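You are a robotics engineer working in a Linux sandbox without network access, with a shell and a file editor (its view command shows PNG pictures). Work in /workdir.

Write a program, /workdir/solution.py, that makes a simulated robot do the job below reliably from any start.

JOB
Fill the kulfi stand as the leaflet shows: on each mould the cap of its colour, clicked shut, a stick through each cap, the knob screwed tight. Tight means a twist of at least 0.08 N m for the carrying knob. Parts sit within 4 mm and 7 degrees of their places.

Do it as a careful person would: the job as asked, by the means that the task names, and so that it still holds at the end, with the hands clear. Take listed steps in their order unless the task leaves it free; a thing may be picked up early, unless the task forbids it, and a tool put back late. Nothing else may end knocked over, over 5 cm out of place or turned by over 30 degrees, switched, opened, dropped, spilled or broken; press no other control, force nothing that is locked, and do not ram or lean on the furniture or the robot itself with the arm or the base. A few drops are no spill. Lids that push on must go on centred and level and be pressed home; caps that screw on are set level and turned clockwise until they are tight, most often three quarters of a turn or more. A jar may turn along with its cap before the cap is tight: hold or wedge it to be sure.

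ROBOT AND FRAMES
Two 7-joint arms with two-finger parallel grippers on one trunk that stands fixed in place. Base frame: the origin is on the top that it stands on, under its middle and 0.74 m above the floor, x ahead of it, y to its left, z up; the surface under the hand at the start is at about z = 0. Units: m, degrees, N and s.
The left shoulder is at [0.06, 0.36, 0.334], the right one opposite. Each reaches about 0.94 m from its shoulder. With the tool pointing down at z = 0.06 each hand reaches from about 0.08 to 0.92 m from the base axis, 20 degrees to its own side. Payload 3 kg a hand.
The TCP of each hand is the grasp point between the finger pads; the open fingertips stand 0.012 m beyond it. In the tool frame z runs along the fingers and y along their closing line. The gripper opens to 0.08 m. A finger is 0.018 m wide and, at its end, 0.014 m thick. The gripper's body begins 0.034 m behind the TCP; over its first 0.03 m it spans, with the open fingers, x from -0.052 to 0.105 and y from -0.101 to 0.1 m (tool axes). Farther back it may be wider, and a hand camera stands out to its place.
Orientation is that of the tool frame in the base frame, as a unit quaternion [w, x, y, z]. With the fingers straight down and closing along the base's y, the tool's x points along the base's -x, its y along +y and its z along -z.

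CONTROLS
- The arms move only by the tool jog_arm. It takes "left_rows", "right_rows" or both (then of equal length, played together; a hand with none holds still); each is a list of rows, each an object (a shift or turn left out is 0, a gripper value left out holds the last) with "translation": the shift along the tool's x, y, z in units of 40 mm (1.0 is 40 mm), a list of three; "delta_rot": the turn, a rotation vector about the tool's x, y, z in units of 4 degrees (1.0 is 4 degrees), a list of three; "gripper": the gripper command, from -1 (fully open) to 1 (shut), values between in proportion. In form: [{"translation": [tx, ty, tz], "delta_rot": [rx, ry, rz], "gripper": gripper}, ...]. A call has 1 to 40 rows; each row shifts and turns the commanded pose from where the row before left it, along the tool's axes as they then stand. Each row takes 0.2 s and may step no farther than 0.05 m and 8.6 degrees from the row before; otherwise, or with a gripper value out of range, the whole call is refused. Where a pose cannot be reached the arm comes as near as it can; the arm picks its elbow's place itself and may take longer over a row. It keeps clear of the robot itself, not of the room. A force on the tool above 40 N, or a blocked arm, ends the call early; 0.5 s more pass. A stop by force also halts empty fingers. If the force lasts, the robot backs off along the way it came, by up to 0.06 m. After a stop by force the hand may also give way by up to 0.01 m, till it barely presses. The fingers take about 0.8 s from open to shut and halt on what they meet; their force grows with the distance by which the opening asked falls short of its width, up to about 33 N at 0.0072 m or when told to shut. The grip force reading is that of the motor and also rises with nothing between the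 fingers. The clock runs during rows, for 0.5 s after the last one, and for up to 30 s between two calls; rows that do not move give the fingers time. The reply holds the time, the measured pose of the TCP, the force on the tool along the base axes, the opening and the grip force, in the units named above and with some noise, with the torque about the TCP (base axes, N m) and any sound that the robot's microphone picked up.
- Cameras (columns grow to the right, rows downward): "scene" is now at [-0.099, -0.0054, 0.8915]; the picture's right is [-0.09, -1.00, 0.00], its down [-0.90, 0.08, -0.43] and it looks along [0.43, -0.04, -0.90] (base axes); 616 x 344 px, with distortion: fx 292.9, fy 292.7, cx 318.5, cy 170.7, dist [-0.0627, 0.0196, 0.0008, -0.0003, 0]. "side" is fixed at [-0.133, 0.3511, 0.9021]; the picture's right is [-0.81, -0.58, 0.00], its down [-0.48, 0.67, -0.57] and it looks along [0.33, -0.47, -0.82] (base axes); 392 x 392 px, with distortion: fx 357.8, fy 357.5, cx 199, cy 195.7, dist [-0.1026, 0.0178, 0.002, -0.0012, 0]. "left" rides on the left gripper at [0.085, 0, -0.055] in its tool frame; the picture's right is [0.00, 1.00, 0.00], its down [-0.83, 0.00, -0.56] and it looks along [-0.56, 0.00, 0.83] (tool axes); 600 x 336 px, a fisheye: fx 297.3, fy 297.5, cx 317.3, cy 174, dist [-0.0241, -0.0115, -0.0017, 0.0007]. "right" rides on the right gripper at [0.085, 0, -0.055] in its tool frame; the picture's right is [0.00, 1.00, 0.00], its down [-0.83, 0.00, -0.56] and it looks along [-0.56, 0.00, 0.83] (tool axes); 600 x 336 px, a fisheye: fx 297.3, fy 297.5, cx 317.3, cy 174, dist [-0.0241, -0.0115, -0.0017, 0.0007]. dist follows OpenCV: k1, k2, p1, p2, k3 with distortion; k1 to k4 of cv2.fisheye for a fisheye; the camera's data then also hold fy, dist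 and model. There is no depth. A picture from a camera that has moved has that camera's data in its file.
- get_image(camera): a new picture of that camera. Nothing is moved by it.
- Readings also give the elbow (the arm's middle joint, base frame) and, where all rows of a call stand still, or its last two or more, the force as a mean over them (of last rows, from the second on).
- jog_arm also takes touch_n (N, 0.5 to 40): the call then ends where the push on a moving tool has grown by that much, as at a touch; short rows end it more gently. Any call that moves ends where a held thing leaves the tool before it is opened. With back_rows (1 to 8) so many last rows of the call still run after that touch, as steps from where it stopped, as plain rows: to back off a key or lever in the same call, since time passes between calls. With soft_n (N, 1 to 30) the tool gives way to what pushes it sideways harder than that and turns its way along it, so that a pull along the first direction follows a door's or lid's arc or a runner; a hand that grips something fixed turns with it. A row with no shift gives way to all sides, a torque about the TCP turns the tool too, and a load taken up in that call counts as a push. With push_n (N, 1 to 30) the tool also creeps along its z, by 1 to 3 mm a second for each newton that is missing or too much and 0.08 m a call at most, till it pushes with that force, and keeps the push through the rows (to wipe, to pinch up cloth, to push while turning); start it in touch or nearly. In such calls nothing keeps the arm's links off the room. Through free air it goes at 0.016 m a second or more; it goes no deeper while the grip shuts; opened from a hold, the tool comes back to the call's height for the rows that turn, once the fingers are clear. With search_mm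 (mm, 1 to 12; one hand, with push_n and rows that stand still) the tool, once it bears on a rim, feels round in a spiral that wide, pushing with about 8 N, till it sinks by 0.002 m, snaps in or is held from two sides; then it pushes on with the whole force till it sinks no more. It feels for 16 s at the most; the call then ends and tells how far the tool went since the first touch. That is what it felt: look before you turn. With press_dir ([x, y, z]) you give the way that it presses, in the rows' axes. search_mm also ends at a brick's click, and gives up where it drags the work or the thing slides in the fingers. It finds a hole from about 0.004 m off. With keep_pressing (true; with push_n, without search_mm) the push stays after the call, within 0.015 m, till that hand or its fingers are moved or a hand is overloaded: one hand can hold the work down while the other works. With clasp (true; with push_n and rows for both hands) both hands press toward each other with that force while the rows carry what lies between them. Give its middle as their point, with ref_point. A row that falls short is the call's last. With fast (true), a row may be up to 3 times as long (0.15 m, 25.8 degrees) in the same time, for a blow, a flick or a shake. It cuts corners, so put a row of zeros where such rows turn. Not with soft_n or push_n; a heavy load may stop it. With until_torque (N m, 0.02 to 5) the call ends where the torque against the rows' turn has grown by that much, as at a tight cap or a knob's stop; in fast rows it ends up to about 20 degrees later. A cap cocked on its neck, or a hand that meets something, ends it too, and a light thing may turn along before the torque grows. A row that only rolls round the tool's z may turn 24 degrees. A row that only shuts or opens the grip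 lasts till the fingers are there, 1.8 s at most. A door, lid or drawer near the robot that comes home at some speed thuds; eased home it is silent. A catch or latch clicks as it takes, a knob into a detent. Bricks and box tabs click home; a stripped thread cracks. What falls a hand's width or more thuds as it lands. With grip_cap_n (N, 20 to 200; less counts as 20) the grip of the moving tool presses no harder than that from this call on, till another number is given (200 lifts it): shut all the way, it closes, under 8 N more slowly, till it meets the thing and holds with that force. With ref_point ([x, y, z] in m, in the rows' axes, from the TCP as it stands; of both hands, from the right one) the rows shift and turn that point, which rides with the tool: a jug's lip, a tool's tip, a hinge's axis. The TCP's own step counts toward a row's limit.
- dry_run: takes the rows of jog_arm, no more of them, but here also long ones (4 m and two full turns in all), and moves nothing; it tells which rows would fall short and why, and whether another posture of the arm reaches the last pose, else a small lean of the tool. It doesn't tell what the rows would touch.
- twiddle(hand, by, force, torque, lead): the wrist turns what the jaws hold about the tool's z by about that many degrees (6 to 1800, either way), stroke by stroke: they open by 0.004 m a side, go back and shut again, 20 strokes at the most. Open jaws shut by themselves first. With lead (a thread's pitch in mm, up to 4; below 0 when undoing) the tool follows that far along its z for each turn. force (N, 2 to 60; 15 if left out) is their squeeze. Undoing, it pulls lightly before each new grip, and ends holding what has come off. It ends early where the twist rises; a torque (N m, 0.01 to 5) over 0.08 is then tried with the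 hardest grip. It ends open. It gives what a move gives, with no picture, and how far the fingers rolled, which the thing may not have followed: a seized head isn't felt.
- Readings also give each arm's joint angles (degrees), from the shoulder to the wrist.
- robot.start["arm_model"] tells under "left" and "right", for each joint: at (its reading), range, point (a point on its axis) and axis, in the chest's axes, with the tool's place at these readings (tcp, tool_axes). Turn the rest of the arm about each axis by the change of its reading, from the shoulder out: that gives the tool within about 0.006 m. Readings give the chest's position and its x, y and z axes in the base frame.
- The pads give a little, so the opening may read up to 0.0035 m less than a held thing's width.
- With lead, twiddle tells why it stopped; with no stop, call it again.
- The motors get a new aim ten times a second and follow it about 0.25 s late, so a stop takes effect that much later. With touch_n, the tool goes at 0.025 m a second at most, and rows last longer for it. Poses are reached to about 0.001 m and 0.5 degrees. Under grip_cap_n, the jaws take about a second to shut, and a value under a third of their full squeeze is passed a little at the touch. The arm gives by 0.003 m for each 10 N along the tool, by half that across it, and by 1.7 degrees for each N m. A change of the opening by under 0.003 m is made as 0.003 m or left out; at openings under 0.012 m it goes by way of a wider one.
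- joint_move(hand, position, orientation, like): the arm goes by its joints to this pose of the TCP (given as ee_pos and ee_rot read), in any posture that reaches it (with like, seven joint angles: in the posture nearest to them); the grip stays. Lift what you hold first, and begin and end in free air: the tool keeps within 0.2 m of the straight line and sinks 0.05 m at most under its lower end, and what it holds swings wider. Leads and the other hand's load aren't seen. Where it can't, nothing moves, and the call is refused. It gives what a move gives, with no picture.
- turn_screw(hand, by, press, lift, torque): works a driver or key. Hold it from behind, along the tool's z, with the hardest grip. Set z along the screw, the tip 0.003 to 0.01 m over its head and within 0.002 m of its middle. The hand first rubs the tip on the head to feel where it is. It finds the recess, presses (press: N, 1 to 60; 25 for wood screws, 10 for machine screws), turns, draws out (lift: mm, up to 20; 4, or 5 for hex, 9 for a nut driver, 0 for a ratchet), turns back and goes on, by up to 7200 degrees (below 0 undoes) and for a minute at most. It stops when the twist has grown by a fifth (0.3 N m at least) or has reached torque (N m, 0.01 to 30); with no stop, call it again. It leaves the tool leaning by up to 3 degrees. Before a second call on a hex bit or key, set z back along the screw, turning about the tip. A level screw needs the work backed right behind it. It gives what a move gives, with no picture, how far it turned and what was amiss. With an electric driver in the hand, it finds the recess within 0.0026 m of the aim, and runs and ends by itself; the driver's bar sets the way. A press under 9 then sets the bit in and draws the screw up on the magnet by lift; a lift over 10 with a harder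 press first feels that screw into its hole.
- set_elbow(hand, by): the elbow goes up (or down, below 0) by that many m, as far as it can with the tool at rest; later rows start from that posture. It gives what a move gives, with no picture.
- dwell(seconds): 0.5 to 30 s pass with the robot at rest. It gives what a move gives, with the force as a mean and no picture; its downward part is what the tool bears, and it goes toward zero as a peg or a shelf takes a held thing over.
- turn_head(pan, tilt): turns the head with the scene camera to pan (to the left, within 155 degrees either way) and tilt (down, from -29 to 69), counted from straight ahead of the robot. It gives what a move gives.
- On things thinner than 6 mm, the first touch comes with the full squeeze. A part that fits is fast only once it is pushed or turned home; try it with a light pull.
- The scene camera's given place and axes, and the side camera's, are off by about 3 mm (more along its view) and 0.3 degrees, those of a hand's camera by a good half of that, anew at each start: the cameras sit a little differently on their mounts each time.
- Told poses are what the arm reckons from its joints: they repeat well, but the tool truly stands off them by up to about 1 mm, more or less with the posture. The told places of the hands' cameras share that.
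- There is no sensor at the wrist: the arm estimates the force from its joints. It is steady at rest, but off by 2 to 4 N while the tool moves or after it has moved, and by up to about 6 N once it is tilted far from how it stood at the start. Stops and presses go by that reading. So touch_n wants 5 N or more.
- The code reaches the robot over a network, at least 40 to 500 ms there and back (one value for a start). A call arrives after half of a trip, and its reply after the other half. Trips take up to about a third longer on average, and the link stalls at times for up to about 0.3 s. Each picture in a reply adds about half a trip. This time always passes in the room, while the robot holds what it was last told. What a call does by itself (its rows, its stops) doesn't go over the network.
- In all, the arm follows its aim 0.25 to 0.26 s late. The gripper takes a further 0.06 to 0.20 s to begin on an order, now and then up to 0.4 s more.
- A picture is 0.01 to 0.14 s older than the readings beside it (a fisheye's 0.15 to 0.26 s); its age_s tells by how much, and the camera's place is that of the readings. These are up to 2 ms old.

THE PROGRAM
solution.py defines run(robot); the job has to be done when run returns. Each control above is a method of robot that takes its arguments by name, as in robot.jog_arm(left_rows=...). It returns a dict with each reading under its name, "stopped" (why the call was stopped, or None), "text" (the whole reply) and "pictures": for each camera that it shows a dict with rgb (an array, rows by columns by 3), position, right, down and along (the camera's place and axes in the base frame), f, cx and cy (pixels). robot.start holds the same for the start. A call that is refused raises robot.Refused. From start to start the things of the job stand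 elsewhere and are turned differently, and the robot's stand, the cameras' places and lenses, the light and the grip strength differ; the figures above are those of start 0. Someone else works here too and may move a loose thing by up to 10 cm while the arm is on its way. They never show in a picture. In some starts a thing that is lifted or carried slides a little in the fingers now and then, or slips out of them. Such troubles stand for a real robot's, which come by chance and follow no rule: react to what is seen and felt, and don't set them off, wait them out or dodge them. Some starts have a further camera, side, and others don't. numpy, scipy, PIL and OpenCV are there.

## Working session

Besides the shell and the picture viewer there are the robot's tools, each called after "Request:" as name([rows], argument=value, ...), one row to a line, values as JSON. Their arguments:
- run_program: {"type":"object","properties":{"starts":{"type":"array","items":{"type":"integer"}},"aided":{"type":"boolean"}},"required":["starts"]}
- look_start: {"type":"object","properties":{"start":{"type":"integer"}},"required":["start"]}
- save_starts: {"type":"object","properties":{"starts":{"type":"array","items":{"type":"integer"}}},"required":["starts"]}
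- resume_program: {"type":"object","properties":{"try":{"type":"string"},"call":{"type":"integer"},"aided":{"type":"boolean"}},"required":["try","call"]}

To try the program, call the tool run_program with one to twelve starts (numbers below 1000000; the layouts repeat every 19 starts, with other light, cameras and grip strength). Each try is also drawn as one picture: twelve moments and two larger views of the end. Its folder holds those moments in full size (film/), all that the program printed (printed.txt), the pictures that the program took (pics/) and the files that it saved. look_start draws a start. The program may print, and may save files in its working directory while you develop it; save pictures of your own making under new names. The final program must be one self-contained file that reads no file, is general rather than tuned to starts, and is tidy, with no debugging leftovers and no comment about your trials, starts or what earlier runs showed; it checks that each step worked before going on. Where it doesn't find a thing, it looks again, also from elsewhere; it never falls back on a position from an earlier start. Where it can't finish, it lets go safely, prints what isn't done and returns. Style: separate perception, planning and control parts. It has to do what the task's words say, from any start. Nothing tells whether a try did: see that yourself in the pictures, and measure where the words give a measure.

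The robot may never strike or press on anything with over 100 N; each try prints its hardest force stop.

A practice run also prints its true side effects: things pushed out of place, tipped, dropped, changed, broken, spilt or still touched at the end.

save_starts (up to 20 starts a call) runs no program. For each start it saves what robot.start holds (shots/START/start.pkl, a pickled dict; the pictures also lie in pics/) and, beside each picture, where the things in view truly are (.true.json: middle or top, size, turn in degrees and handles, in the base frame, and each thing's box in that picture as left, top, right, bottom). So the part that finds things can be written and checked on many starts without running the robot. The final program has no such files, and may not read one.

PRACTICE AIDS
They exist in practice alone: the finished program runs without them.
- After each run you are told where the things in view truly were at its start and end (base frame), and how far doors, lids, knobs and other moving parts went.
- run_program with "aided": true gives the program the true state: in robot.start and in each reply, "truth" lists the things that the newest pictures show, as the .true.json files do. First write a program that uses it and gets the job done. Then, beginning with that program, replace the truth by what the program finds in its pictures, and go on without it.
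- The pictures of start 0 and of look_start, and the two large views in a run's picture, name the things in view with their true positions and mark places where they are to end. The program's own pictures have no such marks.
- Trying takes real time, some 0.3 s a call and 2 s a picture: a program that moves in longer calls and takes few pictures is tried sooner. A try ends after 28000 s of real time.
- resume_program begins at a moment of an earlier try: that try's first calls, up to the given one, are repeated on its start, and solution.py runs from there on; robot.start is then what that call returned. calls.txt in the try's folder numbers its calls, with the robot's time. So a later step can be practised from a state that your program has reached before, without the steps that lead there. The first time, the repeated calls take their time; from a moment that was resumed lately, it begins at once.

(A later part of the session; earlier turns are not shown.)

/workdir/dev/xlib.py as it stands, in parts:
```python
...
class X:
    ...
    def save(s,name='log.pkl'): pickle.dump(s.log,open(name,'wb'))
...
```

Request:
run_program(starts=[200,201,202,203,204,205,206,207,208,209,210,211])

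```text
start 200: the program ran to its end; ended at 1036 s after 535 calls; force stops 0; side effects: none; picture: runs/043_start200/film.png
truly, at the start (base frame, m): kulfi stand middle [0.34, 0.108, 0.074], turned -16.0 degrees; mango mould middle [0.253, 0.315, 0.048], turned -90.0 degrees; bamboo stick middle [0.405, -0.086, 0.074], turned -89.0 degrees; pista mould middle [0.393, 0.475, 0.048], turned -90.0 degrees; bamboo stick middle [0.406, -0.136, 0.074], turned -89.0 degrees; rose mould middle [0.328, 0.385, 0.048], turned -90.0 degrees; bamboo stick middle [0.407, -0.186, 0.074], turned -89.0 degrees; malai mould middle [0.451, 0.319, 0.048], turned -77.0 degrees; bamboo stick middle [0.408, -0.236, 0.074], turned -89.0 degrees; jamun mould middle [0.271, 0.413, 0.048], turned 95.0 degrees; bamboo stick middle [0.409, -0.286, 0.074], turned -89.0 degrees; yellow mould cap middle [0.306, -0.168, 0.016], turned -89.0 degrees; green mould cap middle [0.217, -0.175, 0.016], turned -89.0 degrees; pink mould cap middle [0.31, -0.083, 0.016], turned -89.0 degrees; white mould cap middle [0.22, -0.09, 0.016], turned -89.0 degrees; purple mould cap middle [0.223, -0.26, 0.016], turned -89.0 degrees
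truly, at the end (base frame, m): kulfi stand middle [0.34, 0.108, 0.074], turned -16.0 degrees; mango mould middle [0.277, 0.106, 0.056], turned 67.0 degrees; bamboo stick middle [0.277, 0.107, 0.086], turned -41.0 degrees; pista mould middle [0.323, 0.046, 0.056], turned -104.0 degrees; bamboo stick middle [0.392, 0.148, 0.086], turned -97.0 degrees; rose mould middle [0.394, 0.072, 0.056], turned -94.0 degrees; bamboo stick middle [0.318, 0.168, 0.086], turned -85.0 degrees; malai mould middle [0.391, 0.147, 0.056], turned -89.0 degrees; bamboo stick middle [0.394, 0.071, 0.086], turned -78.0 degrees; jamun mould middle [0.319, 0.168, 0.056], turned -111.0 degrees; bamboo stick middle [0.322, 0.046, 0.086], turned -89.0 degrees; yellow mould cap middle [0.277, 0.106, 0.102], turned -47.0 degrees; green mould cap middle [0.323, 0.046, 0.102], turned 129.0 degrees; pink mould cap middle [0.394, 0.072, 0.102], turned -63.0 degrees; white mould cap middle [0.391, 0.147, 0.102], turned -111.0 degrees; purple mould cap middle [0.319, 0.168, 0.102], turned -19.0 degrees

start 201: the program ran to its end; ended at 1108 s after 542 calls; force stops 0; side effects: none; picture: runs/043_start201/film.png
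truly, at the start (base frame, m): kulfi stand middle [0.392, 0.026, 0.074], turned 103.0 degrees; mango mould middle [0.303, 0.215, 0.048], turned -90.0 degrees; bamboo stick middle [0.427, -0.18, 0.074], turned -87.0 degrees; pista mould middle [0.443, 0.375, 0.048], turned -90.0 degrees; bamboo stick middle [0.429, -0.23, 0.074], turned -87.0 degrees; rose mould middle [0.378, 0.285, 0.048], turned -90.0 degrees; bamboo stick middle [0.432, -0.28, 0.074], turned -87.0 degrees; malai mould middle [0.447, 0.222, 0.048], turned 71.0 degrees; bamboo stick middle [0.435, -0.33, 0.074], turned -87.0 degrees; jamun mould middle [0.246, 0.353, 0.048], turned -174.0 degrees; bamboo stick middle [0.438, -0.38, 0.074], turned -87.0 degrees; yellow mould cap middle [0.331, -0.266, 0.016], turned -87.0 degrees; green mould cap middle [0.242, -0.276, 0.016], turned -87.0 degrees; pink mould cap middle [0.332, -0.18, 0.016], turned -87.0 degrees; white mould cap middle [0.242, -0.19, 0.016], turned -87.0 degrees; purple mould cap middle [0.251, -0.36, 0.016], turned -87.0 degrees
truly, at the end (base frame, m): kulfi stand middle [0.392, 0.026, 0.074], turned 103.0 degrees; mango mould middle [0.333, 0.051, 0.056], turned -99.0 degrees; bamboo stick middle [0.334, 0.051, 0.086], turned -68.0 degrees; pista mould middle [0.35, -0.022, 0.056], turned -86.0 degrees; bamboo stick middle [0.426, -0.029, 0.086], turned -84.0 degrees; rose mould middle [0.426, -0.029, 0.056], turned -89.0 degrees; bamboo stick middle [0.456, 0.04, 0.086], turned -92.0 degrees; malai mould middle [0.455, 0.04, 0.056], turned 69.0 degrees; bamboo stick middle [0.35, -0.021, 0.086], turned -86.0 degrees; jamun mould middle [0.398, 0.089, 0.056], turned -89.0 degrees; bamboo stick middle [0.399, 0.09, 0.086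], turned -45.0 degrees; yellow mould cap middle [0.333, 0.051, 0.102], turned -70.0 degrees; green mould cap middle [0.35, -0.022, 0.102], turned 123.0 degrees; pink mould cap middle [0.426, -0.029, 0.102], turned -86.0 degrees; white mould cap middle [0.455, 0.04, 0.102], turned -129.0 degrees; purple mould cap middle [0.398, 0.089, 0.102], turned 23.0 degrees

start 202: the program ran to its end; ended at 1382 s after 739 calls; force stops 0; side effects: none; picture: runs/043_start202/film.png
truly, at the start (base frame, m): kulfi stand middle [0.34, 0.065, 0.074], turned -70.0 degrees; mango mould middle [0.303, 0.265, 0.048], turned -90.0 degrees; bamboo stick middle [0.423, -0.142, 0.074], turned -91.0 degrees; pista mould middle [0.443, 0.425, 0.048], turned -90.0 degrees; bamboo stick middle [0.422, -0.192, 0.074], turned -91.0 degrees; rose mould middle [0.378, 0.335, 0.048], turned -90.0 degrees; bamboo stick middle [0.422, -0.242, 0.074], turned -91.0 degrees; malai mould middle [0.463, 0.255, 0.048], turned -90.0 degrees; bamboo stick middle [0.421, -0.292, 0.074], turned -91.0 degrees; jamun mould middle [0.321, 0.473, 0.048], turned -13.0 degrees; bamboo stick middle [0.421, -0.342, 0.074], turned -91.0 degrees; yellow mould cap middle [0.322, -0.221, 0.016], turned -91.0 degrees; green mould cap middle [0.232, -0.225, 0.016], turned -91.0 degrees; pink mould cap middle [0.328, -0.136, 0.016], turned -91.0 degrees; white mould cap middle [0.238, -0.14, 0.016], turned -91.0 degrees; purple mould cap middle [0.236, -0.31, 0.016], turned -91.0 degrees
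truly, at the end (base frame, m): kulfi stand middle [0.34, 0.064, 0.074], turned -70.0 degrees; mango mould middle [0.281, 0.043, 0.056], turned -115.0 degrees; bamboo stick middle [0.281, 0.043, 0.086], turned -26.0 degrees; pista mould middle [0.342, 0.0, 0.056], turned 179.0 degrees; bamboo stick middle [0.3, 0.115, 0.086], turned -87.0 degrees; rose mould middle [0.402, 0.047, 0.056], turned -91.0 degrees; bamboo stick middle [0.377, 0.118, 0.086], turned -95.0 degrees; malai mould middle [0.377, 0.117, 0.056], turned -88.0 degrees; bamboo stick middle [0.402, 0.047, 0.086], turned -62.0 degrees; jamun mould middle [0.301, 0.115, 0.056], turned -170.0 degrees; bamboo stick middle [0.522, -0.191, 0.011], turned 57.0 degrees; yellow mould cap middle [0.281, 0.043, 0.102], turned -101.0 degrees; green mould cap middle [0.342, 0.0, 0.102], turned 140.0 degrees; pink mould cap middle [0.402, 0.047, 0.102], turned -47.0 degrees; white mould cap middle [0.377, 0.117, 0.102], turned -95.0 degrees; purple mould cap middle [0.301, 0.115, 0.102], turned 38.0 degrees
green stick: the stick did not go into its place; looking again
green stick: the stick is not to be seen; looking again
green stick: there is no way to take the bamboo stick; looking again
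green stick: there is no way to take the bamboo stick; looking again
green stick: there is no way to take the bamboo stick; looking again
green stick: there is no way to take the bamboo stick; looking again
Not done: green stick (there is no way to take the bamboo stick)

start 203: the program ran to its end; ended at 1304 s after 655 calls; force stops 0; side effects: none; picture: runs/043_start203/film.png
truly, at the start (base frame, m): kulfi stand middle [0.405, 0.063, 0.074], turned 72.0 degrees; mango mould middle [0.293, 0.273, 0.048], turned -87.0 degrees; bamboo stick middle [0.46, -0.137, 0.074], turned -89.0 degrees; pista mould middle [0.425, 0.44, 0.048], turned -87.0 degrees; bamboo stick middle [0.461, -0.187, 0.074], turned -89.0 degrees; rose mould middle [0.364, 0.347, 0.048], turned -87.0 degrees; bamboo stick middle [0.463, -0.237, 0.074], turned -89.0 degrees; malai mould middle [0.413, 0.265, 0.048], turned -131.0 degrees; bamboo stick middle [0.464, -0.287, 0.074], turned -89.0 degrees; jamun mould middle [0.321, 0.409, 0.048], turned 135.0 degrees; bamboo stick middle [0.465, -0.337, 0.074], turned -89.0 degrees; yellow mould cap middle [0.362, -0.22, 0.016], turned -89.0 degrees; green mould cap middle [0.272, -0.227, 0.016], turned -89.0 degrees; pink mould cap middle [0.365, -0.135, 0.016], turned -89.0 degrees; white mould cap middle [0.275, -0.142, 0.016], turned -89.0 degrees; purple mould cap middle [0.279, -0.312, 0.016], turned -89.0 degrees
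truly, at the end (base frame, m): kulfi stand middle [0.405, 0.063, 0.074], turned 72.0 degrees; mango mould middle [0.343, 0.042, 0.056], turned -104.0 degrees; bamboo stick middle [0.344, 0.042, 0.086], turned -27.0 degrees; pista mould middle [0.405, -0.002, 0.056], turned 150.0 degrees; bamboo stick middle [0.367, 0.115, 0.086], turned -87.0 degrees; rose mould middle [0.466, 0.043, 0.056], turned -89.0 degrees; bamboo stick middle [0.443, 0.115, 0.086], turned 9.0 degrees; malai mould middle [0.443, 0.115, 0.056], turned -117.0 degrees; bamboo stick middle [0.405, -0.002, 0.086], turned -89.0 degrees; jamun mould middle [0.368, 0.115, 0.056], turned -125.0 degrees; bamboo stick middle [0.465, 0.042, 0.086], turned -63.0 degrees; yellow mould cap middle [0.343, 0.042, 0.102], turned -28.0 degrees; green mould cap middle [0.405, -0.002, 0.102], turned 141.0 degrees; pink mould cap middle [0.466, 0.043, 0.102], turned -47.0 degrees; white mould cap middle [0.443, 0.115, 0.102], turned -95.0 degrees; purple mould cap middle [0.368, 0.115, 0.102], turned 7.0 degrees
purple mould: the right hand was stopped: stopped in row 5 (right hand): the held thing left the tool; the commanded pose is now the measured one; looking again
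purple mould: the left hand was stopped: stopped in row 5 (left hand): the held thing left the tool; the commanded pose is now the measured one; looking again

start 204: the program ran to its end; ended at 1315 s after 669 calls; force stops 0; side effects: none; picture: runs/043_start204/film.png
truly, at the start (base frame, m): kulfi stand middle [0.334, -0.091, 0.074], turned -5.0 degrees; mango mould middle [0.292, 0.123, 0.048], turned -88.0 degrees; bamboo stick middle [0.416, -0.277, 0.074], turned -85.0 degrees; pista mould middle [0.425, 0.288, 0.048], turned -88.0 degrees; bamboo stick middle [0.421, -0.326, 0.074], turned -85.0 degrees; rose mould middle [0.364, 0.195, 0.048], turned -88.0 degrees; bamboo stick middle [0.425, -0.376, 0.074], turned -85.0 degrees; malai mould middle [0.44, 0.085, 0.048], turned -115.0 degrees; bamboo stick middle [0.43, -0.426, 0.074], turned -85.0 degrees; jamun mould middle [0.231, 0.268, 0.048], turned 18.0 degrees; bamboo stick middle [0.435, -0.476, 0.074], turned -85.0 degrees; yellow mould cap middle [0.324, -0.366, 0.016], turned -85.0 degrees; green mould cap middle [0.235, -0.379, 0.016], turned -85.0 degrees; pink mould cap middle [0.321, -0.28, 0.016], turned -85.0 degrees; white mould cap middle [0.232, -0.294, 0.016], turned -85.0 degrees; purple mould cap middle [0.248, -0.463, 0.016], turned -85.0 degrees
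truly, at the end (base frame, m): kulfi stand middle [0.334, -0.092, 0.074], turned -5.0 degrees; mango mould middle [0.271, -0.106, 0.056], turned -93.0 degrees; bamboo stick middle [0.272, -0.106, 0.086], turned -31.0 degrees; pista mould middle [0.328, -0.155, 0.056], turned -93.0 degrees; bamboo stick middle [0.301, -0.037, 0.086], turned -96.0 degrees; rose mould middle [0.392, -0.117, 0.056], turned -74.0 degrees; bamboo stick middle [0.377, -0.043, 0.086], turned 4.0 degrees; malai mould middle [0.377, -0.043, 0.056], turned -146.0 degrees; bamboo stick middle [0.392, -0.117, 0.086], turned -68.0 degrees; jamun mould middle [0.301, -0.036, 0.056], turned 136.0 degrees; bamboo stick middle [0.328, -0.156, 0.086], turned -80.0 degrees; yellow mould cap middle [0.271, -0.106, 0.102], turned -30.0 degrees; green mould cap middle [0.328, -0.155, 0.102], turned -179.0 degrees; pink mould cap middle [0.392, -0.117, 0.102], turned -75.0 degrees; white mould cap middle [0.377, -0.043, 0.102], turned -76.0 degrees; purple mould cap middle [0.301, -0.036, 0.102], turned 146.0 degrees
pink mould: the right hand was stopped: stopped in row 4 (right hand): the held thing left the tool; the commanded pose is now the measured one; looking again
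pink cap: the pink cap is not where it was; looking again
white cap: the left hand fell short of its aim; looking again

start 205: the program ran to its end; ended at 1327 s after 637 calls; force stops 0; side effects: none; picture: runs/043_start205/film.png
truly, at the start (base frame, m): kulfi stand middle [0.406, -0.055, 0.074], turned -88.0 degrees; mango mould middle [0.284, 0.154, 0.048], turned -92.0 degrees; bamboo stick middle [0.463, -0.26, 0.074], turned -91.0 degrees; pista mould middle [0.43, 0.309, 0.048], turned -92.0 degrees; bamboo stick middle [0.462, -0.31, 0.074], turned -91.0 degrees; rose mould middle [0.362, 0.221, 0.048], turned -92.0 degrees; bamboo stick middle [0.461, -0.36, 0.074], turned -91.0 degrees; malai mould middle [0.468, 0.104, 0.048], turned -49.0 degrees; bamboo stick middle [0.46, -0.41, 0.074], turned -91.0 degrees; jamun mould middle [0.235, 0.315, 0.048], turned -103.0 degrees; bamboo stick middle [0.459, -0.46, 0.074], turned -91.0 degrees; yellow mould cap middle [0.362, -0.338, 0.016], turned -91.0 degrees; green mould cap middle [0.272, -0.341, 0.016], turned -91.0 degrees; pink mould cap middle [0.368, -0.253, 0.016], turned -91.0 degrees; white mould cap middle [0.278, -0.256, 0.016], turned -91.0 degrees; purple mould cap middle [0.275, -0.426, 0.016], turned -91.0 degrees
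truly, at the end (base frame, m): kulfi stand middle [0.406, -0.056, 0.074], turned -88.0 degrees; mango mould middle [0.341, -0.058, 0.056], turned -90.0 degrees; bamboo stick middle [0.463, -0.26, 0.074], turned -91.0 degrees; pista mould middle [0.388, -0.117, 0.056], turned -93.0 degrees; bamboo stick middle [0.385, 0.004, 0.086], turned -103.0 degrees; rose mould middle [0.459, -0.091, 0.056], turned -92.0 degrees; bamboo stick middle [0.459, -0.091, 0.086], turned -79.0 degrees; malai mould middle [0.475, 0.042, 0.017], turned 38.0 degrees; bamboo stick middle [0.389, -0.116, 0.086], turned -91.0 degrees; jamun mould middle [0.385, 0.005, 0.056], turned -8.0 degrees; bamboo stick middle [0.342, -0.058, 0.086], turned -43.0 degrees; yellow mould cap middle [0.341, -0.058, 0.102], turned -44.0 degrees; green mould cap middle [0.388, -0.117, 0.102], turned 91.0 degrees; pink mould cap middle [0.459, -0.091, 0.102], turned -53.0 degrees; white mould cap middle [0.278, -0.256, 0.016], turned -91.0 degrees; purple mould cap middle [0.385, 0.005, 0.102], turned -83.0 degrees
white mould: the right hand was stopped: stopped in row 6 (right hand): the held thing left the tool; the commanded pose is now the measured one; looking again
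white mould: there is no way to take the white mould; looking again
white mould: there is no way to take the white mould; looking again
white mould: there is no way to take the white mould; looking again
white mould: there is no way to take the white mould; looking again
white mould: there is no way to take the white mould; looking again
green cap: the green cap is not where it was; looking again
Not done: white mould (there is no way to take the white mould)
Not done: white cap (its mould is not done)
Not done: white stick (its cap is not done)

start 206: the program ran to its end; ended at 1140 s after 578 calls; force stops 0; side effects: none; picture: runs/043_start206/film.png
truly, at the start (base frame, m): kulfi stand middle [0.352, 0.122, 0.074], turned -4.0 degrees; mango mould middle [0.283, 0.31, 0.048], turned -90.0 degrees; bamboo stick middle [0.422, -0.08, 0.074], turned -84.0 degrees; pista mould middle [0.422, 0.471, 0.048], turned -90.0 degrees; bamboo stick middle [0.427, -0.13, 0.074], turned -84.0 degrees; rose mould middle [0.358, 0.38, 0.048], turned -90.0 degrees; bamboo stick middle [0.432, -0.179, 0.074], turned -84.0 degrees; malai mould middle [0.4, 0.322, 0.048], turned -95.0 degrees; bamboo stick middle [0.438, -0.229, 0.074], turned -84.0 degrees; jamun mould middle [0.265, 0.429, 0.048], turned -41.0 degrees; bamboo stick middle [0.443, -0.279, 0.074], turned -84.0 degrees; yellow mould cap middle [0.331, -0.17, 0.016], turned -84.0 degrees; green mould cap middle [0.242, -0.184, 0.016], turned -84.0 degrees; pink mould cap middle [0.327, -0.085, 0.016], turned -84.0 degrees; white mould cap middle [0.238, -0.099, 0.016], turned -84.0 degrees; purple mould cap middle [0.256, -0.268, 0.016], turned -84.0 degrees
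truly, at the end (base frame, m): kulfi stand middle [0.352, 0.122, 0.074], turned -4.0 degrees; mango mould middle [0.29, 0.107, 0.056], turned -106.0 degrees; bamboo stick middle [0.29, 0.106, 0.086], turned -28.0 degrees; pista mould middle [0.348, 0.058, 0.056], turned -50.0 degrees; bamboo stick middle [0.349, 0.058, 0.086], turned -85.0 degrees; rose mould middle [0.411, 0.098, 0.056], turned -103.0 degrees; bamboo stick middle [0.412, 0.098, 0.086], turned -65.0 degrees; malai mould middle [0.393, 0.17, 0.056], turned -95.0 degrees; bamboo stick middle [0.319, 0.175, 0.086], turned -80.0 degrees; jamun mould middle [0.318, 0.176, 0.056], turned 118.0 degrees; bamboo stick middle [0.394, 0.171, 0.086], turned -92.0 degrees; yellow mould cap middle [0.29, 0.107, 0.102], turned -110.0 degrees; green mould cap middle [0.348, 0.058, 0.102], turned 8.0 degrees; pink mould cap middle [0.411, 0.098, 0.102], turned -51.0 degrees; white mould cap middle [0.393, 0.17, 0.102], turned -94.0 degrees; purple mould cap middle [0.318, 0.176, 0.103], turned 13.0 degrees
green cap: there is no way to carry the cap; looking again

start 207: the program ran to its end; ended at 1117 s after 574 calls; force stops 0; side effects: none; picture: runs/043_start207/film.png
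truly, at the start (base frame, m): kulfi stand middle [0.352, 0.0, 0.074], turned -110.0 degrees; mango mould middle [0.3, 0.218, 0.048], turned -89.0 degrees; bamboo stick middle [0.437, -0.202, 0.074], turned -88.0 degrees; pista mould middle [0.437, 0.381, 0.048], turned -89.0 degrees; bamboo stick middle [0.439, -0.252, 0.074], turned -88.0 degrees; rose mould middle [0.373, 0.29, 0.048], turned -89.0 degrees; bamboo stick middle [0.441, -0.302, 0.074], turned -88.0 degrees; malai mould middle [0.401, 0.184, 0.048], turned -39.0 degrees; bamboo stick middle [0.443, -0.351, 0.074], turned -88.0 degrees; jamun mould middle [0.247, 0.351, 0.048], turned 179.0 degrees; bamboo stick middle [0.445, -0.401, 0.074], turned -88.0 degrees; yellow mould cap middle [0.34, -0.286, 0.016], turned -88.0 degrees; green mould cap middle [0.251, -0.294, 0.016], turned -88.0 degrees; pink mould cap middle [0.342, -0.2, 0.016], turned -88.0 degrees; white mould cap middle [0.252, -0.209, 0.016], turned -88.0 degrees; purple mould cap middle [0.259, -0.379, 0.016], turned -88.0 degrees
truly, at the end (base frame, m): kulfi stand middle [0.352, 0.0, 0.074], turned -110.0 degrees; mango mould middle [0.292, 0.022, 0.056], turned -94.0 degrees; bamboo stick middle [0.292, 0.022, 0.086], turned -62.0 degrees; pista mould middle [0.312, -0.051, 0.056], turned -96.0 degrees; bamboo stick middle [0.356, 0.063, 0.086], turned -67.0 degrees; rose mould middle [0.388, -0.053, 0.056], turned -73.0 degrees; bamboo stick middle [0.415, 0.018, 0.086], turned -26.0 degrees; malai mould middle [0.414, 0.017, 0.056], turned -45.0 degrees; bamboo stick middle [0.389, -0.053, 0.086], turned -83.0 degrees; jamun mould middle [0.355, 0.064, 0.056], turned -93.0 degrees; bamboo stick middle [0.313, -0.051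, 0.086], turned -83.0 degrees; yellow mould cap middle [0.292, 0.022, 0.102], turned -62.0 degrees; green mould cap middle [0.312, -0.051, 0.102], turned 179.0 degrees; pink mould cap middle [0.388, -0.053, 0.103], turned -107.0 degrees; white mould cap middle [0.414, 0.017, 0.102], turned -137.0 degrees; purple mould cap middle [0.355, 0.064, 0.102], turned -40.0 degrees
pink cap: the pink cap is not where it was; looking again

start 208: the program ran to its end; ended at 1177 s after 542 calls; force stops 0; side effects: none; picture: runs/043_start208/film.png
truly, at the start (base frame, m): kulfi stand middle [0.403, -0.086, 0.074], turned -122.0 degrees; mango mould middle [0.303, 0.115, 0.048], turned -90.0 degrees; bamboo stick middle [0.438, -0.305, 0.074], turned -93.0 degrees; pista mould middle [0.443, 0.275, 0.048], turned -90.0 degrees; bamboo stick middle [0.436, -0.355, 0.074], turned -93.0 degrees; rose mould middle [0.378, 0.185, 0.048], turned -90.0 degrees; bamboo stick middle [0.433, -0.405, 0.074], turned -93.0 degrees; malai mould middle [0.463, 0.105, 0.048], turned -90.0 degrees; bamboo stick middle [0.43, -0.455, 0.074], turned -93.0 degrees; jamun mould middle [0.118, 0.176, 0.044], turned -17.0 degrees; bamboo stick middle [0.428, -0.504, 0.074], turned -93.0 degrees; yellow mould cap middle [0.334, -0.379, 0.016], turned -93.0 degrees; green mould cap middle [0.244, -0.379, 0.016], turned -93.0 degrees; pink mould cap middle [0.344, -0.295, 0.016], turned -93.0 degrees; white mould cap middle [0.254, -0.295, 0.016], turned -93.0 degrees; purple mould cap middle [0.245, -0.464, 0.016], turned -93.0 degrees
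truly, at the end (base frame, m): kulfi stand middle [0.403, -0.086, 0.074], turned -122.0 degrees; mango mould middle [0.349, -0.053, 0.056], turned -110.0 degrees; bamboo stick middle [0.349, -0.052, 0.086], turned -67.0 degrees; pista mould middle [0.354, -0.128, 0.056], turned -95.0 degrees; bamboo stick middle [0.468, -0.082, 0.086], turned -41.0 degrees; rose mould middle [0.428, -0.146, 0.056], turned -83.0 degrees; bamboo stick middle [0.419, -0.024, 0.086], turned -64.0 degrees; malai mould middle [0.468, -0.082, 0.056], turned -86.0 degrees; bamboo stick middle [0.428, -0.146, 0.086], turned -83.0 degrees; jamun mould middle [0.419, -0.024, 0.056], turned 84.0 degrees; bamboo stick middle [0.354, -0.127, 0.086], turned -99.0 degrees; yellow mould cap middle [0.349, -0.053, 0.102], turned -80.0 degrees; green mould cap middle [0.354, -0.128, 0.102], turned 105.0 degrees; pink mould cap middle [0.428, -0.146, 0.102], turned -96.0 degrees; white mould cap middle [0.468, -0.082, 0.102], turned -139.0 degrees; purple mould cap middle [0.419, -0.024, 0.102], turned -6.0 degrees

start 209: the program ran to its end; ended at 1430 s after 609 calls; force stops 0; side effects: none; picture: runs/043_start209/film.png
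truly, at the start (base frame, m): kulfi stand middle [0.342, -0.079, 0.074], turned -169.0 degrees; mango mould middle [0.303, 0.115, 0.048], turned -90.0 degrees; bamboo stick middle [0.426, -0.292, 0.074], turned -83.0 degrees; pista mould middle [0.443, 0.275, 0.048], turned -90.0 degrees; bamboo stick middle [0.432, -0.341, 0.074], turned -83.0 degrees; rose mould middle [0.378, 0.185, 0.048], turned -90.0 degrees; bamboo stick middle [0.439, -0.391, 0.074], turned -83.0 degrees; malai mould middle [0.448, 0.115, 0.048], turned 121.0 degrees; bamboo stick middle [0.445, -0.441, 0.074], turned -83.0 degrees; jamun mould middle [0.164, 0.201, 0.044], turned 107.0 degrees; bamboo stick middle [0.451, -0.49, 0.074], turned -83.0 degrees; yellow mould cap middle [0.337, -0.384, 0.016], turned -83.0 degrees; green mould cap middle [0.248, -0.4, 0.016], turned -83.0 degrees; pink mould cap middle [0.331, -0.299, 0.016], turned -83.0 degrees; white mould cap middle [0.243, -0.315, 0.016], turned -83.0 degrees; purple mould cap middle [0.264, -0.483, 0.016], turned -83.0 degrees
truly, at the end (base frame, m): kulfi stand middle [0.342, -0.079, 0.074], turned -169.0 degrees; mango mould middle [0.278, -0.071, 0.056], turned -98.0 degrees; bamboo stick middle [0.278, -0.072, 0.086], turned -53.0 degrees; pista mould middle [0.315, -0.138, 0.056], turned -85.0 degrees; bamboo stick middle [0.39, -0.123, 0.086], turned -87.0 degrees; rose mould middle [0.389, -0.123, 0.056], turned -90.0 degrees; bamboo stick middle [0.4, -0.047, 0.086], turned -16.0 degrees; malai mould middle [0.399, -0.048, 0.056], turned 119.0 degrees; bamboo stick middle [0.315, -0.138, 0.086], turned -72.0 degrees; jamun mould middle [0.33, -0.015, 0.056], turned -138.0 degrees; bamboo stick middle [0.33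, -0.015, 0.086], turned -80.0 degrees; yellow mould cap middle [0.278, -0.071, 0.102], turned -20.0 degrees; green mould cap middle [0.315, -0.138, 0.102], turned 168.0 degrees; pink mould cap middle [0.389, -0.123, 0.102], turned -71.0 degrees; white mould cap middle [0.399, -0.048, 0.102], turned -104.0 degrees; purple mould cap middle [0.33, -0.015, 0.102], turned -6.0 degrees
yellow cap: the yellow cap is not where it was; looking again

start 210: the program ran to its end; ended at 1095 s after 546 calls; force stops 0; side effects: none; picture: runs/043_start210/film.png
truly, at the start (base frame, m): kulfi stand middle [0.401, 0.002, 0.074], turned -172.0 degrees; mango mould middle [0.303, 0.215, 0.048], turned -90.0 degrees; bamboo stick middle [0.453, -0.205, 0.074], turned -95.0 degrees; pista mould middle [0.443, 0.375, 0.048], turned -90.0 degrees; bamboo stick middle [0.449, -0.255, 0.074], turned -95.0 degrees; rose mould middle [0.378, 0.285, 0.048], turned -90.0 degrees; bamboo stick middle [0.444, -0.305, 0.074], turned -95.0 degrees; malai mould middle [0.401, 0.177, 0.048], turned 103.0 degrees; bamboo stick middle [0.44, -0.355, 0.074], turned -95.0 degrees; jamun mould middle [0.162, 0.248, 0.044], turned -23.0 degrees; bamboo stick middle [0.435, -0.405, 0.074], turned -95.0 degrees; yellow mould cap middle [0.346, -0.276, 0.016], turned -95.0 degrees; green mould cap middle [0.256, -0.274, 0.016], turned -95.0 degrees; pink mould cap middle [0.359, -0.192, 0.016], turned -95.0 degrees; white mould cap middle [0.269, -0.189, 0.016], turned -95.0 degrees; purple mould cap middle [0.254, -0.359, 0.016], turned -95.0 degrees
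truly, at the end (base frame, m): kulfi stand middle [0.401, 0.002, 0.074], turned -172.0 degrees; mango mould middle [0.338, 0.013, 0.056], turned -100.0 degrees; bamboo stick middle [0.338, 0.014, 0.086], turned -48.0 degrees; pista mould middle [0.371, -0.055, 0.056], turned -87.0 degrees; bamboo stick middle [0.446, -0.044, 0.086], turned -84.0 degrees; rose mould middle [0.445, -0.044, 0.056], turned -91.0 degrees; bamboo stick middle [0.392, 0.065, 0.086], turned -83.0 degrees; malai mould middle [0.459, 0.029, 0.056], turned 94.0 degrees; bamboo stick middle [0.37, -0.055, 0.086], turned -96.0 degrees; jamun mould middle [0.393, 0.066, 0.056], turned 91.0 degrees; bamboo stick middle [0.459, 0.03, 0.086], turned -73.0 degrees; yellow mould cap middle [0.338, 0.013, 0.102], turned -61.0 degrees; green mould cap middle [0.371, -0.055, 0.102], turned 128.0 degrees; pink mould cap middle [0.445, -0.044, 0.102], turned -76.0 degrees; white mould cap middle [0.459, 0.029, 0.102], turned -114.0 degrees; purple mould cap middle [0.393, 0.066, 0.102], turned 33.0 degrees

start 211: the program ran to its end; ended at 1162 s after 552 calls; force stops 0; side effects: none; picture: runs/043_start211/film.png
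truly, at the start (base frame, m): kulfi stand middle [0.367, -0.092, 0.074], turned 163.0 degrees; mango mould middle [0.28, 0.112, 0.048], turned -86.0 degrees; bamboo stick middle [0.451, -0.293, 0.074], turned -90.0 degrees; pista mould middle [0.408, 0.282, 0.048], turned -86.0 degrees; bamboo stick middle [0.451, -0.343, 0.074], turned -90.0 degrees; rose mould middle [0.349, 0.187, 0.048], turned -86.0 degrees; bamboo stick middle [0.45, -0.393, 0.074], turned -90.0 degrees; malai mould middle [0.41, 0.126, 0.048], turned -76.0 degrees; bamboo stick middle [0.45, -0.443, 0.074], turned -90.0 degrees; jamun mould middle [0.219, 0.29, 0.048], turned -98.0 degrees; bamboo stick middle [0.45, -0.493, 0.074], turned -90.0 degrees; yellow mould cap middle [0.351, -0.373, 0.016], turned -90.0 degrees; green mould cap middle [0.261, -0.377, 0.016], turned -90.0 degrees; pink mould cap middle [0.356, -0.288, 0.016], turned -90.0 degrees; white mould cap middle [0.266, -0.292, 0.016], turned -90.0 degrees; purple mould cap middle [0.265, -0.462, 0.016], turned -90.0 degrees
truly, at the end (base frame, m): kulfi stand middle [0.367, -0.092, 0.074], turned 163.0 degrees; mango mould middle [0.314, -0.055, 0.056], turned -106.0 degrees; bamboo stick middle [0.315, -0.056, 0.086], turned -80.0 degrees; pista mould middle [0.316, -0.131, 0.056], turned -94.0 degrees; bamboo stick middle [0.316, -0.13, 0.086], turned -98.0 degrees; rose mould middle [0.388, -0.152, 0.056], turned -83.0 degrees; bamboo stick middle [0.386, -0.031, 0.086], turned -29.0 degrees; malai mould middle [0.43, -0.091, 0.056], turned -74.0 degrees; bamboo stick middle [0.431, -0.092, 0.086], turned -44.0 degrees; jamun mould middle [0.386, -0.031, 0.056], turned -42.0 degrees; bamboo stick middle [0.388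, -0.152, 0.086], turned -86.0 degrees; yellow mould cap middle [0.314, -0.055, 0.102], turned -80.0 degrees; green mould cap middle [0.316, -0.131, 0.102], turned 167.0 degrees; pink mould cap middle [0.388, -0.152, 0.102], turned -102.0 degrees; white mould cap middle [0.43, -0.091, 0.102], turned -40.0 degrees; purple mould cap middle [0.386, -0.031, 0.102], turned -11.0 degrees
```

```bash
cd /workdir; ls runs/043_start202 runs/043_start202/pics | head -30; ls runs/043_start202/pics | wc -l; head -5 runs/043_start202/calls.txt; grep -n "" runs/043_start202/calls.txt | sed -n 440,620p | cut -c1-170
```

```text
runs/043_start202:
calls.txt
film
film.png
pics
printed.txt
solution.py

runs/043_start202/pics:
000_left.json
000_left.png
000_right.json
000_right.png
000_scene.json
000_scene.png
000_side.json
000_side.png
004_left.json
004_left.png
009_right.json
009_right.png
015_left.json
015_left.png
019_left.json
019_left.png
022_left.json
022_left.png
030_right.json
030_right.png
033_right.json
290
1 1.0 s jog_arm
2 2.4 s jog_arm
3 3.5 s dwell
4 3.5 s get_image
5 4.5 s jog_arm
440:440 884.6 s jog_arm
441:441 885.8 s jog_arm
442:442 887.6 s jog_arm
443:443 890.8 s jog_arm
444:444 891.9 s dwell
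445:445 892.0 s get_image
446:446 893.5 s jog_arm
447:447 894.6 s dwell
448:448 894.7 s get_image
449:449 896.2 s jog_arm
450:450 898.1 s jog_arm
451:451 898.9 s jog_arm
452:452 900.0 s dwell
453:453 900.1 s get_image
454:454 901.5 s jog_arm
455:455 902.6 s dwell
456:456 902.7 s get_image
457:457 904.3 s jog_arm
458:458 906.0 s jog_arm
459:459 906.9 s jog_arm
460:460 907.9 s dwell
461:461 908.0 s get_image
462:462 909.6 s jog_arm
463:463 910.7 s dwell
464:464 910.8 s get_image
465:465 912.3 s jog_arm
466:466 913.7 s jog_arm
467:467 914.5 s jog_arm
468:468 915.9 s jog_arm
469:469 916.7 s jog_arm
470:470 917.7 s jog_arm
471:471 919.6 s jog_arm
472:472 920.7 s dwell
473:473 920.8 s get_image
474:474 926.8 s jog_arm
475:475 928.4 s jog_arm
476:476 929.5 s jog_arm
477:477 930.5 s jog_arm
478:478 931.8 s jog_arm
479:479 935.0 s joint_move
480:480 936.2 s dwell
481:481 936.3 s get_image
482:482 938.0 s joint_move
483:483 939.1 s dwell
484:484 939.2 s get_image
485:485 940.6 s joint_move
486:486 941.7 s dwell
487:487 941.8 s get_image
488:488 944.7 s joint_move
489:489 947.5 s joint_move
490:490 949.0 s joint_move
491:491 950.1 s dwell
492:492 950.2 s get_image
493:493 951.7 s joint_move
494:494 952.8 s dwell
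495:495 952.9 s get_image
496:496 954.7 s joint_move
497:497 955.8 s dwell
498:498 955.9 s get_image
499:499 971.5 s joint_move
500:500 972.8 s jog_arm
501:501 973.5 s jog_arm
502:502 974.6 s dwell
503:503 974.7 s get_image
504:504 978.3 s jog_arm
505:505 980.3 s joint_move
506:506 981.9 s jog_arm
507:507 982.7 s jog_arm
508:508 983.5 s jog_arm
509:509 984.6 s dwell
510:510 984.7 s get_image
511:511 987.2 s jog_arm
512:512 988.2 s dwell
513:513 988.3 s get_image
514:514 990.6 s jog_arm
515:515 991.8 s jog_arm
516:516 993.6 s jog_arm
517:517 996.7 s jog_arm
518:518 997.8 s dwell
519:519 997.9 s get_image
520:520 999.5 s jog_arm
521:521 1000.6 s dwell
522:522 1000.7 s get_image
523:523 1002.3 s jog_arm
524:524 1003.7 s jog_arm
525:525 1005.9 s jog_arm
526:526 1009.8 s jog_arm
527:527 1011.8 s jog_arm
528:528 1012.8 s jog_arm
529:529 1014.0 s jog_arm
530:530 1015.1 s dwell
531:531 1015.1 s get_image
532:532 1018.6 s jog_arm
533:533 1021.1 s joint_move
534:534 1022.3 s jog_arm
535:535 1023.0 s jog_arm
536:536 1024.1 s dwell
537:537 1024.2 s get_image
538:538 1028.0 s jog_arm
539:539 1030.3 s joint_move
540:540 1031.8 s jog_arm
541:541 1032.6 s jog_arm
542:542 1033.4 s jog_arm
543:543 1034.5 s dwell
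544:544 1034.6 s get_image
545:545 1037.1 s jog_arm
546:546 1038.1 s dwell
547:547 1038.2 s get_image
548:548 1040.5 s jog_arm
549:549 1041.7 s jog_arm
550:550 1043.5 s jog_arm
551:551 1046.7 s jog_arm
552:552 1047.8 s dwell
553:553 1047.9 s get_image
554:554 1049.5 s jog_arm
555:555 1050.5 s dwell
556:556 1050.7 s get_image
557:557 1052.2 s jog_arm
558:558 1053.6 s jog_arm
559:559 1055.8 s jog_arm
560:560 1059.7 s jog_arm
561:561 1061.6 s jog_arm
562:562 1062.8 s jog_arm
563:563 1064.0 s jog_arm
564:564 1065.0 s dwell
565:565 1065.1 s get_image
566:566 1069.7 s jog_arm
567:567 1072.3 s joint_move
568:568 1074.7 s joint_move
569:569 1076.9 s joint_move
570:570 1079.3 s joint_move
571:571 1080.5 s jog_arm
572:572 1081.3 s jog_arm
573:573 1082.4 s dwell
574:574 1082.5 s get_image
575:575 1085.6 s jog_arm
576:576 1087.4 s joint_move
577:577 1088.6 s jog_arm
578:578 1089.4 s jog_arm
579:579 1090.2 s jog_arm
580:580 1091.3 s dwell
581:581 1091.4 s get_image
582:582 1093.8 s jog_arm
583:583 1094.9 s dwell
584:584 1095.0 s get_image
585:585 1097.3 s jog_arm
586:586 1098.5 s jog_arm
587:587 1100.3 s jog_arm
588:588 1103.3 s jog_arm
589:589 1104.4 s dwell
590:590 1104.5 s get_image
591:591 1106.0 s jog_arm
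592:592 1107.1 s dwell
593:593 1107.2 s get_image
594:594 1108.7 s jog_arm
595:595 1109.8 s dwell
596:596 1109.8 s get_image
597:597 1111.3 s jog_arm
598:598 1112.8 s jog_arm
599:599 1115.0 s jog_arm
600:600 1118.8 s jog_arm
601:601 1120.8 s jog_arm
602:602 1122.0 s jog_arm
603:603 1123.2 s jog_arm
604:604 1124.3 s dwell
605:605 1124.4 s get_image
606:606 1127.2 s jog_arm
607:607 1131.2 s joint_move
608:608 1132.5 s jog_arm
609:609 1133.3 s jog_arm
610:610 1134.4 s dwell
611:611 1134.5 s get_image
612:612 1136.4 s jog_arm
613:613 1138.9 s joint_move
614:614 1140.0 s dwell
615:615 1140.3 s get_image
616:616 1142.1 s joint_move
617:617 1143.2 s dwell
618:618 1143.3 s get_image
619:619 1144.8 s joint_move
620:620 1145.9 s dwell
```

View /workdir/runs/043_start202/film.png

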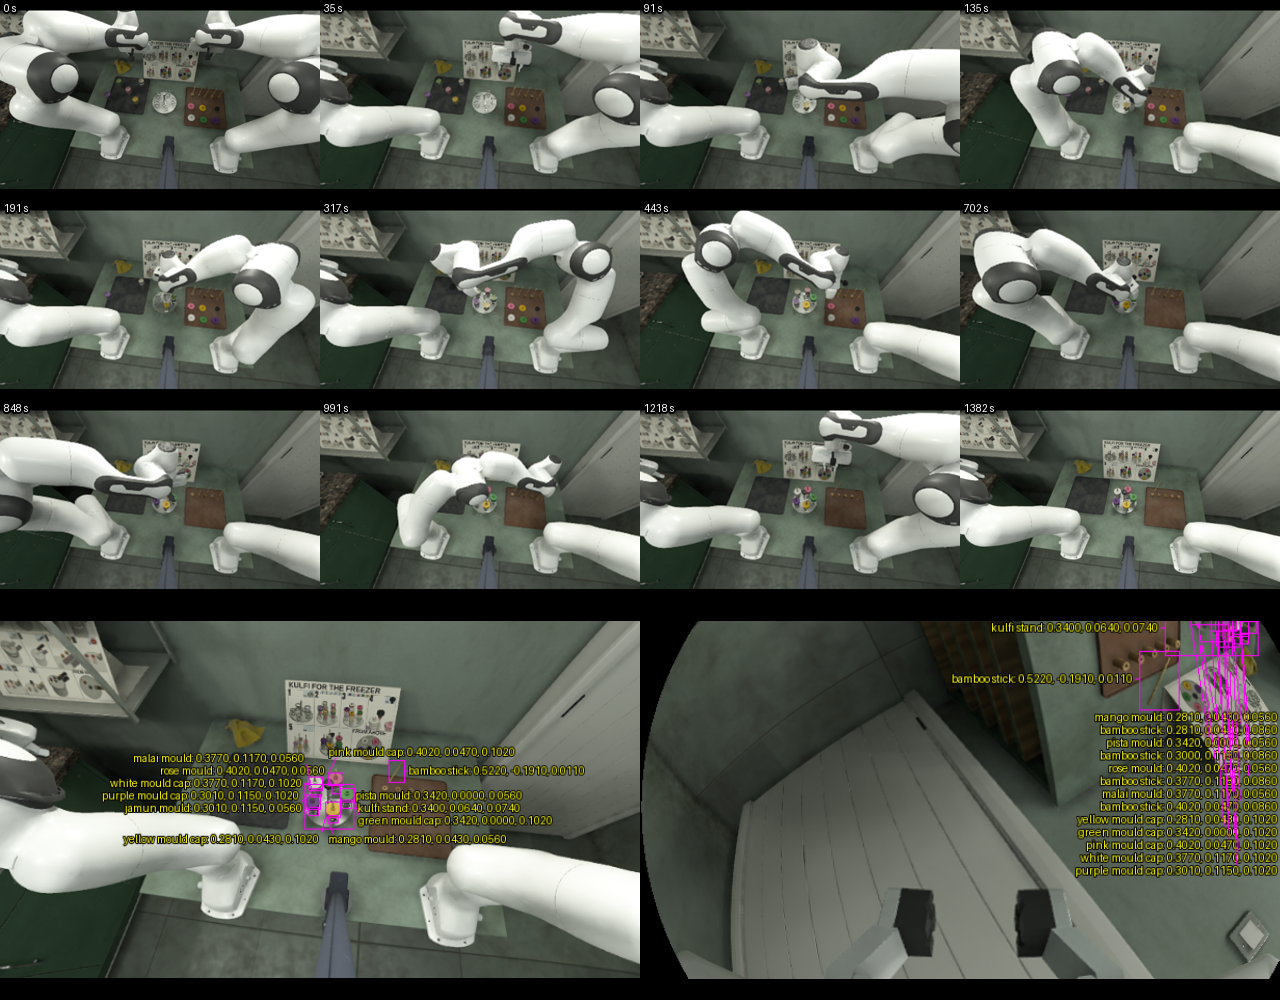

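View /workdir/runs/043_start205/film.png

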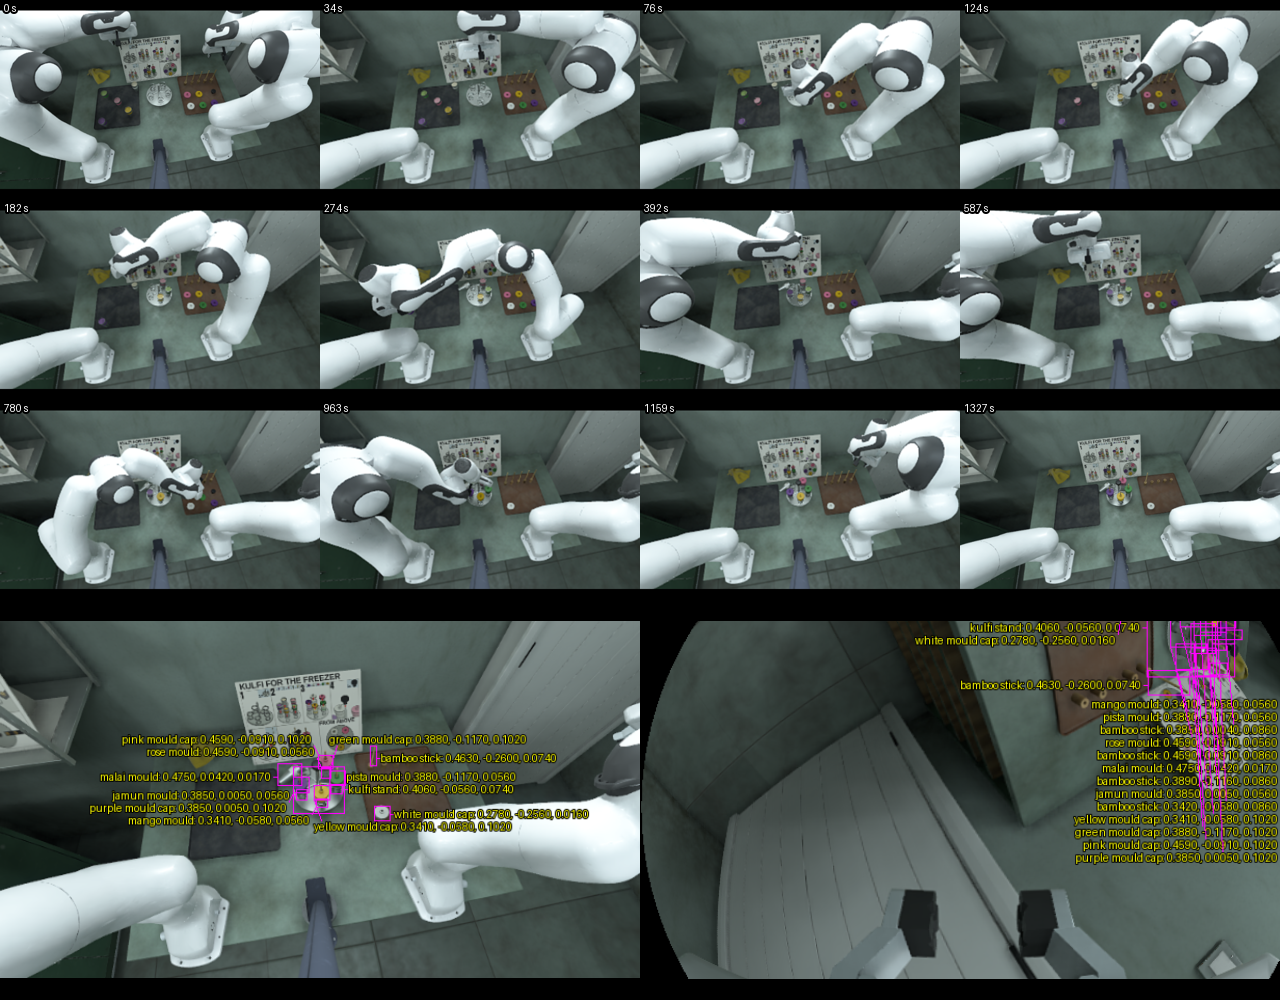

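```bash
cd /workdir; cat dev/pic.py; ls runs/043_start202/pics/*.png | sed -n 80,115p | xargs -n1 basename | tr '\n' ' '; python3 - <<'E'
from PIL import Image
import glob
ids=[436,439,445,448,453,456,461,464,473]
fs=[]
for i in range(425,475):
    fs+=glob.glob(f'runs/043_start202/pics/{i:03d}_*.png')
print(fs)
W=Image.new('RGB',(1800,336*((len(fs)+2)//3)))
from PIL import ImageDraw
for k,f in enumerate(fs):
    im=Image.open(f).convert('RGB'); ImageDraw.Draw(im).text((5,5),f[-14:],fill='yellow'); W.paste(im,(600*(k%3),336*(k//3)))
W.save('dev/a.png')
E
```

```text
from vt import *
# usage: pic.py run:index ... ; draws the scene as believed
ims=[]
K={'mould':MOULD,'cap':CAP,'knob':KNOB,'stick':STICK}
for a in sys.argv[1:]:
    run,i=a.split(':'); L=pickle.load(open(f'runs/{run}/log.pkl','rb')); p=L[int(i)]; v=logview(p,p['mount']); sc=p['scene']; pts=[]
    for k,c,f,ax in sc['loose']: pts.append(Body(K[k],f,ax).contour(v.eye,0.006)[0])
    pts=[np.vstack(pts)] if pts else []
    if sc['stand']: pts.append(np.vstack([b.contour(v.eye,0.008)[0] for b in Stand(*sc['stand']).bodies()]))
    ims.append(draw(v,pts,780,a+' '+p['tag'],full=True))
tile(ims,cols=2)
501_right.png 506_right.png 509_right.png 514_right.png 517_right.png 526_right.png 534_right.png 537_right.png 541_right.png 546_left.png 549_left.png 552_left.png 557_left.png 564_left.png 567_left.png 574_left.png 577_left.png 586_left.png 592_left.png 599_left.png 602_left.png 609_left.png 612_left.png 621_left.png 630_right.png 637_right.png 640_right.png 647_right.png 650_right.png 653_right.png 662_right.png 668_right.png 672_right.png 675_right.png 678_right.png 683_left.png ['runs/043_start202/pics/439_left.png', 'runs/043_start202/pics/446_left.png', 'runs/043_start202/pics/449_left.png', 'runs/043_start202/pics/455_left.png',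 'runs/043_start202/pics/458_left.png', 'runs/043_start202/pics/463_left.png', 'runs/043_start202/pics/466_left.png', 'runs/043_start202/pics/470_left.png']
```

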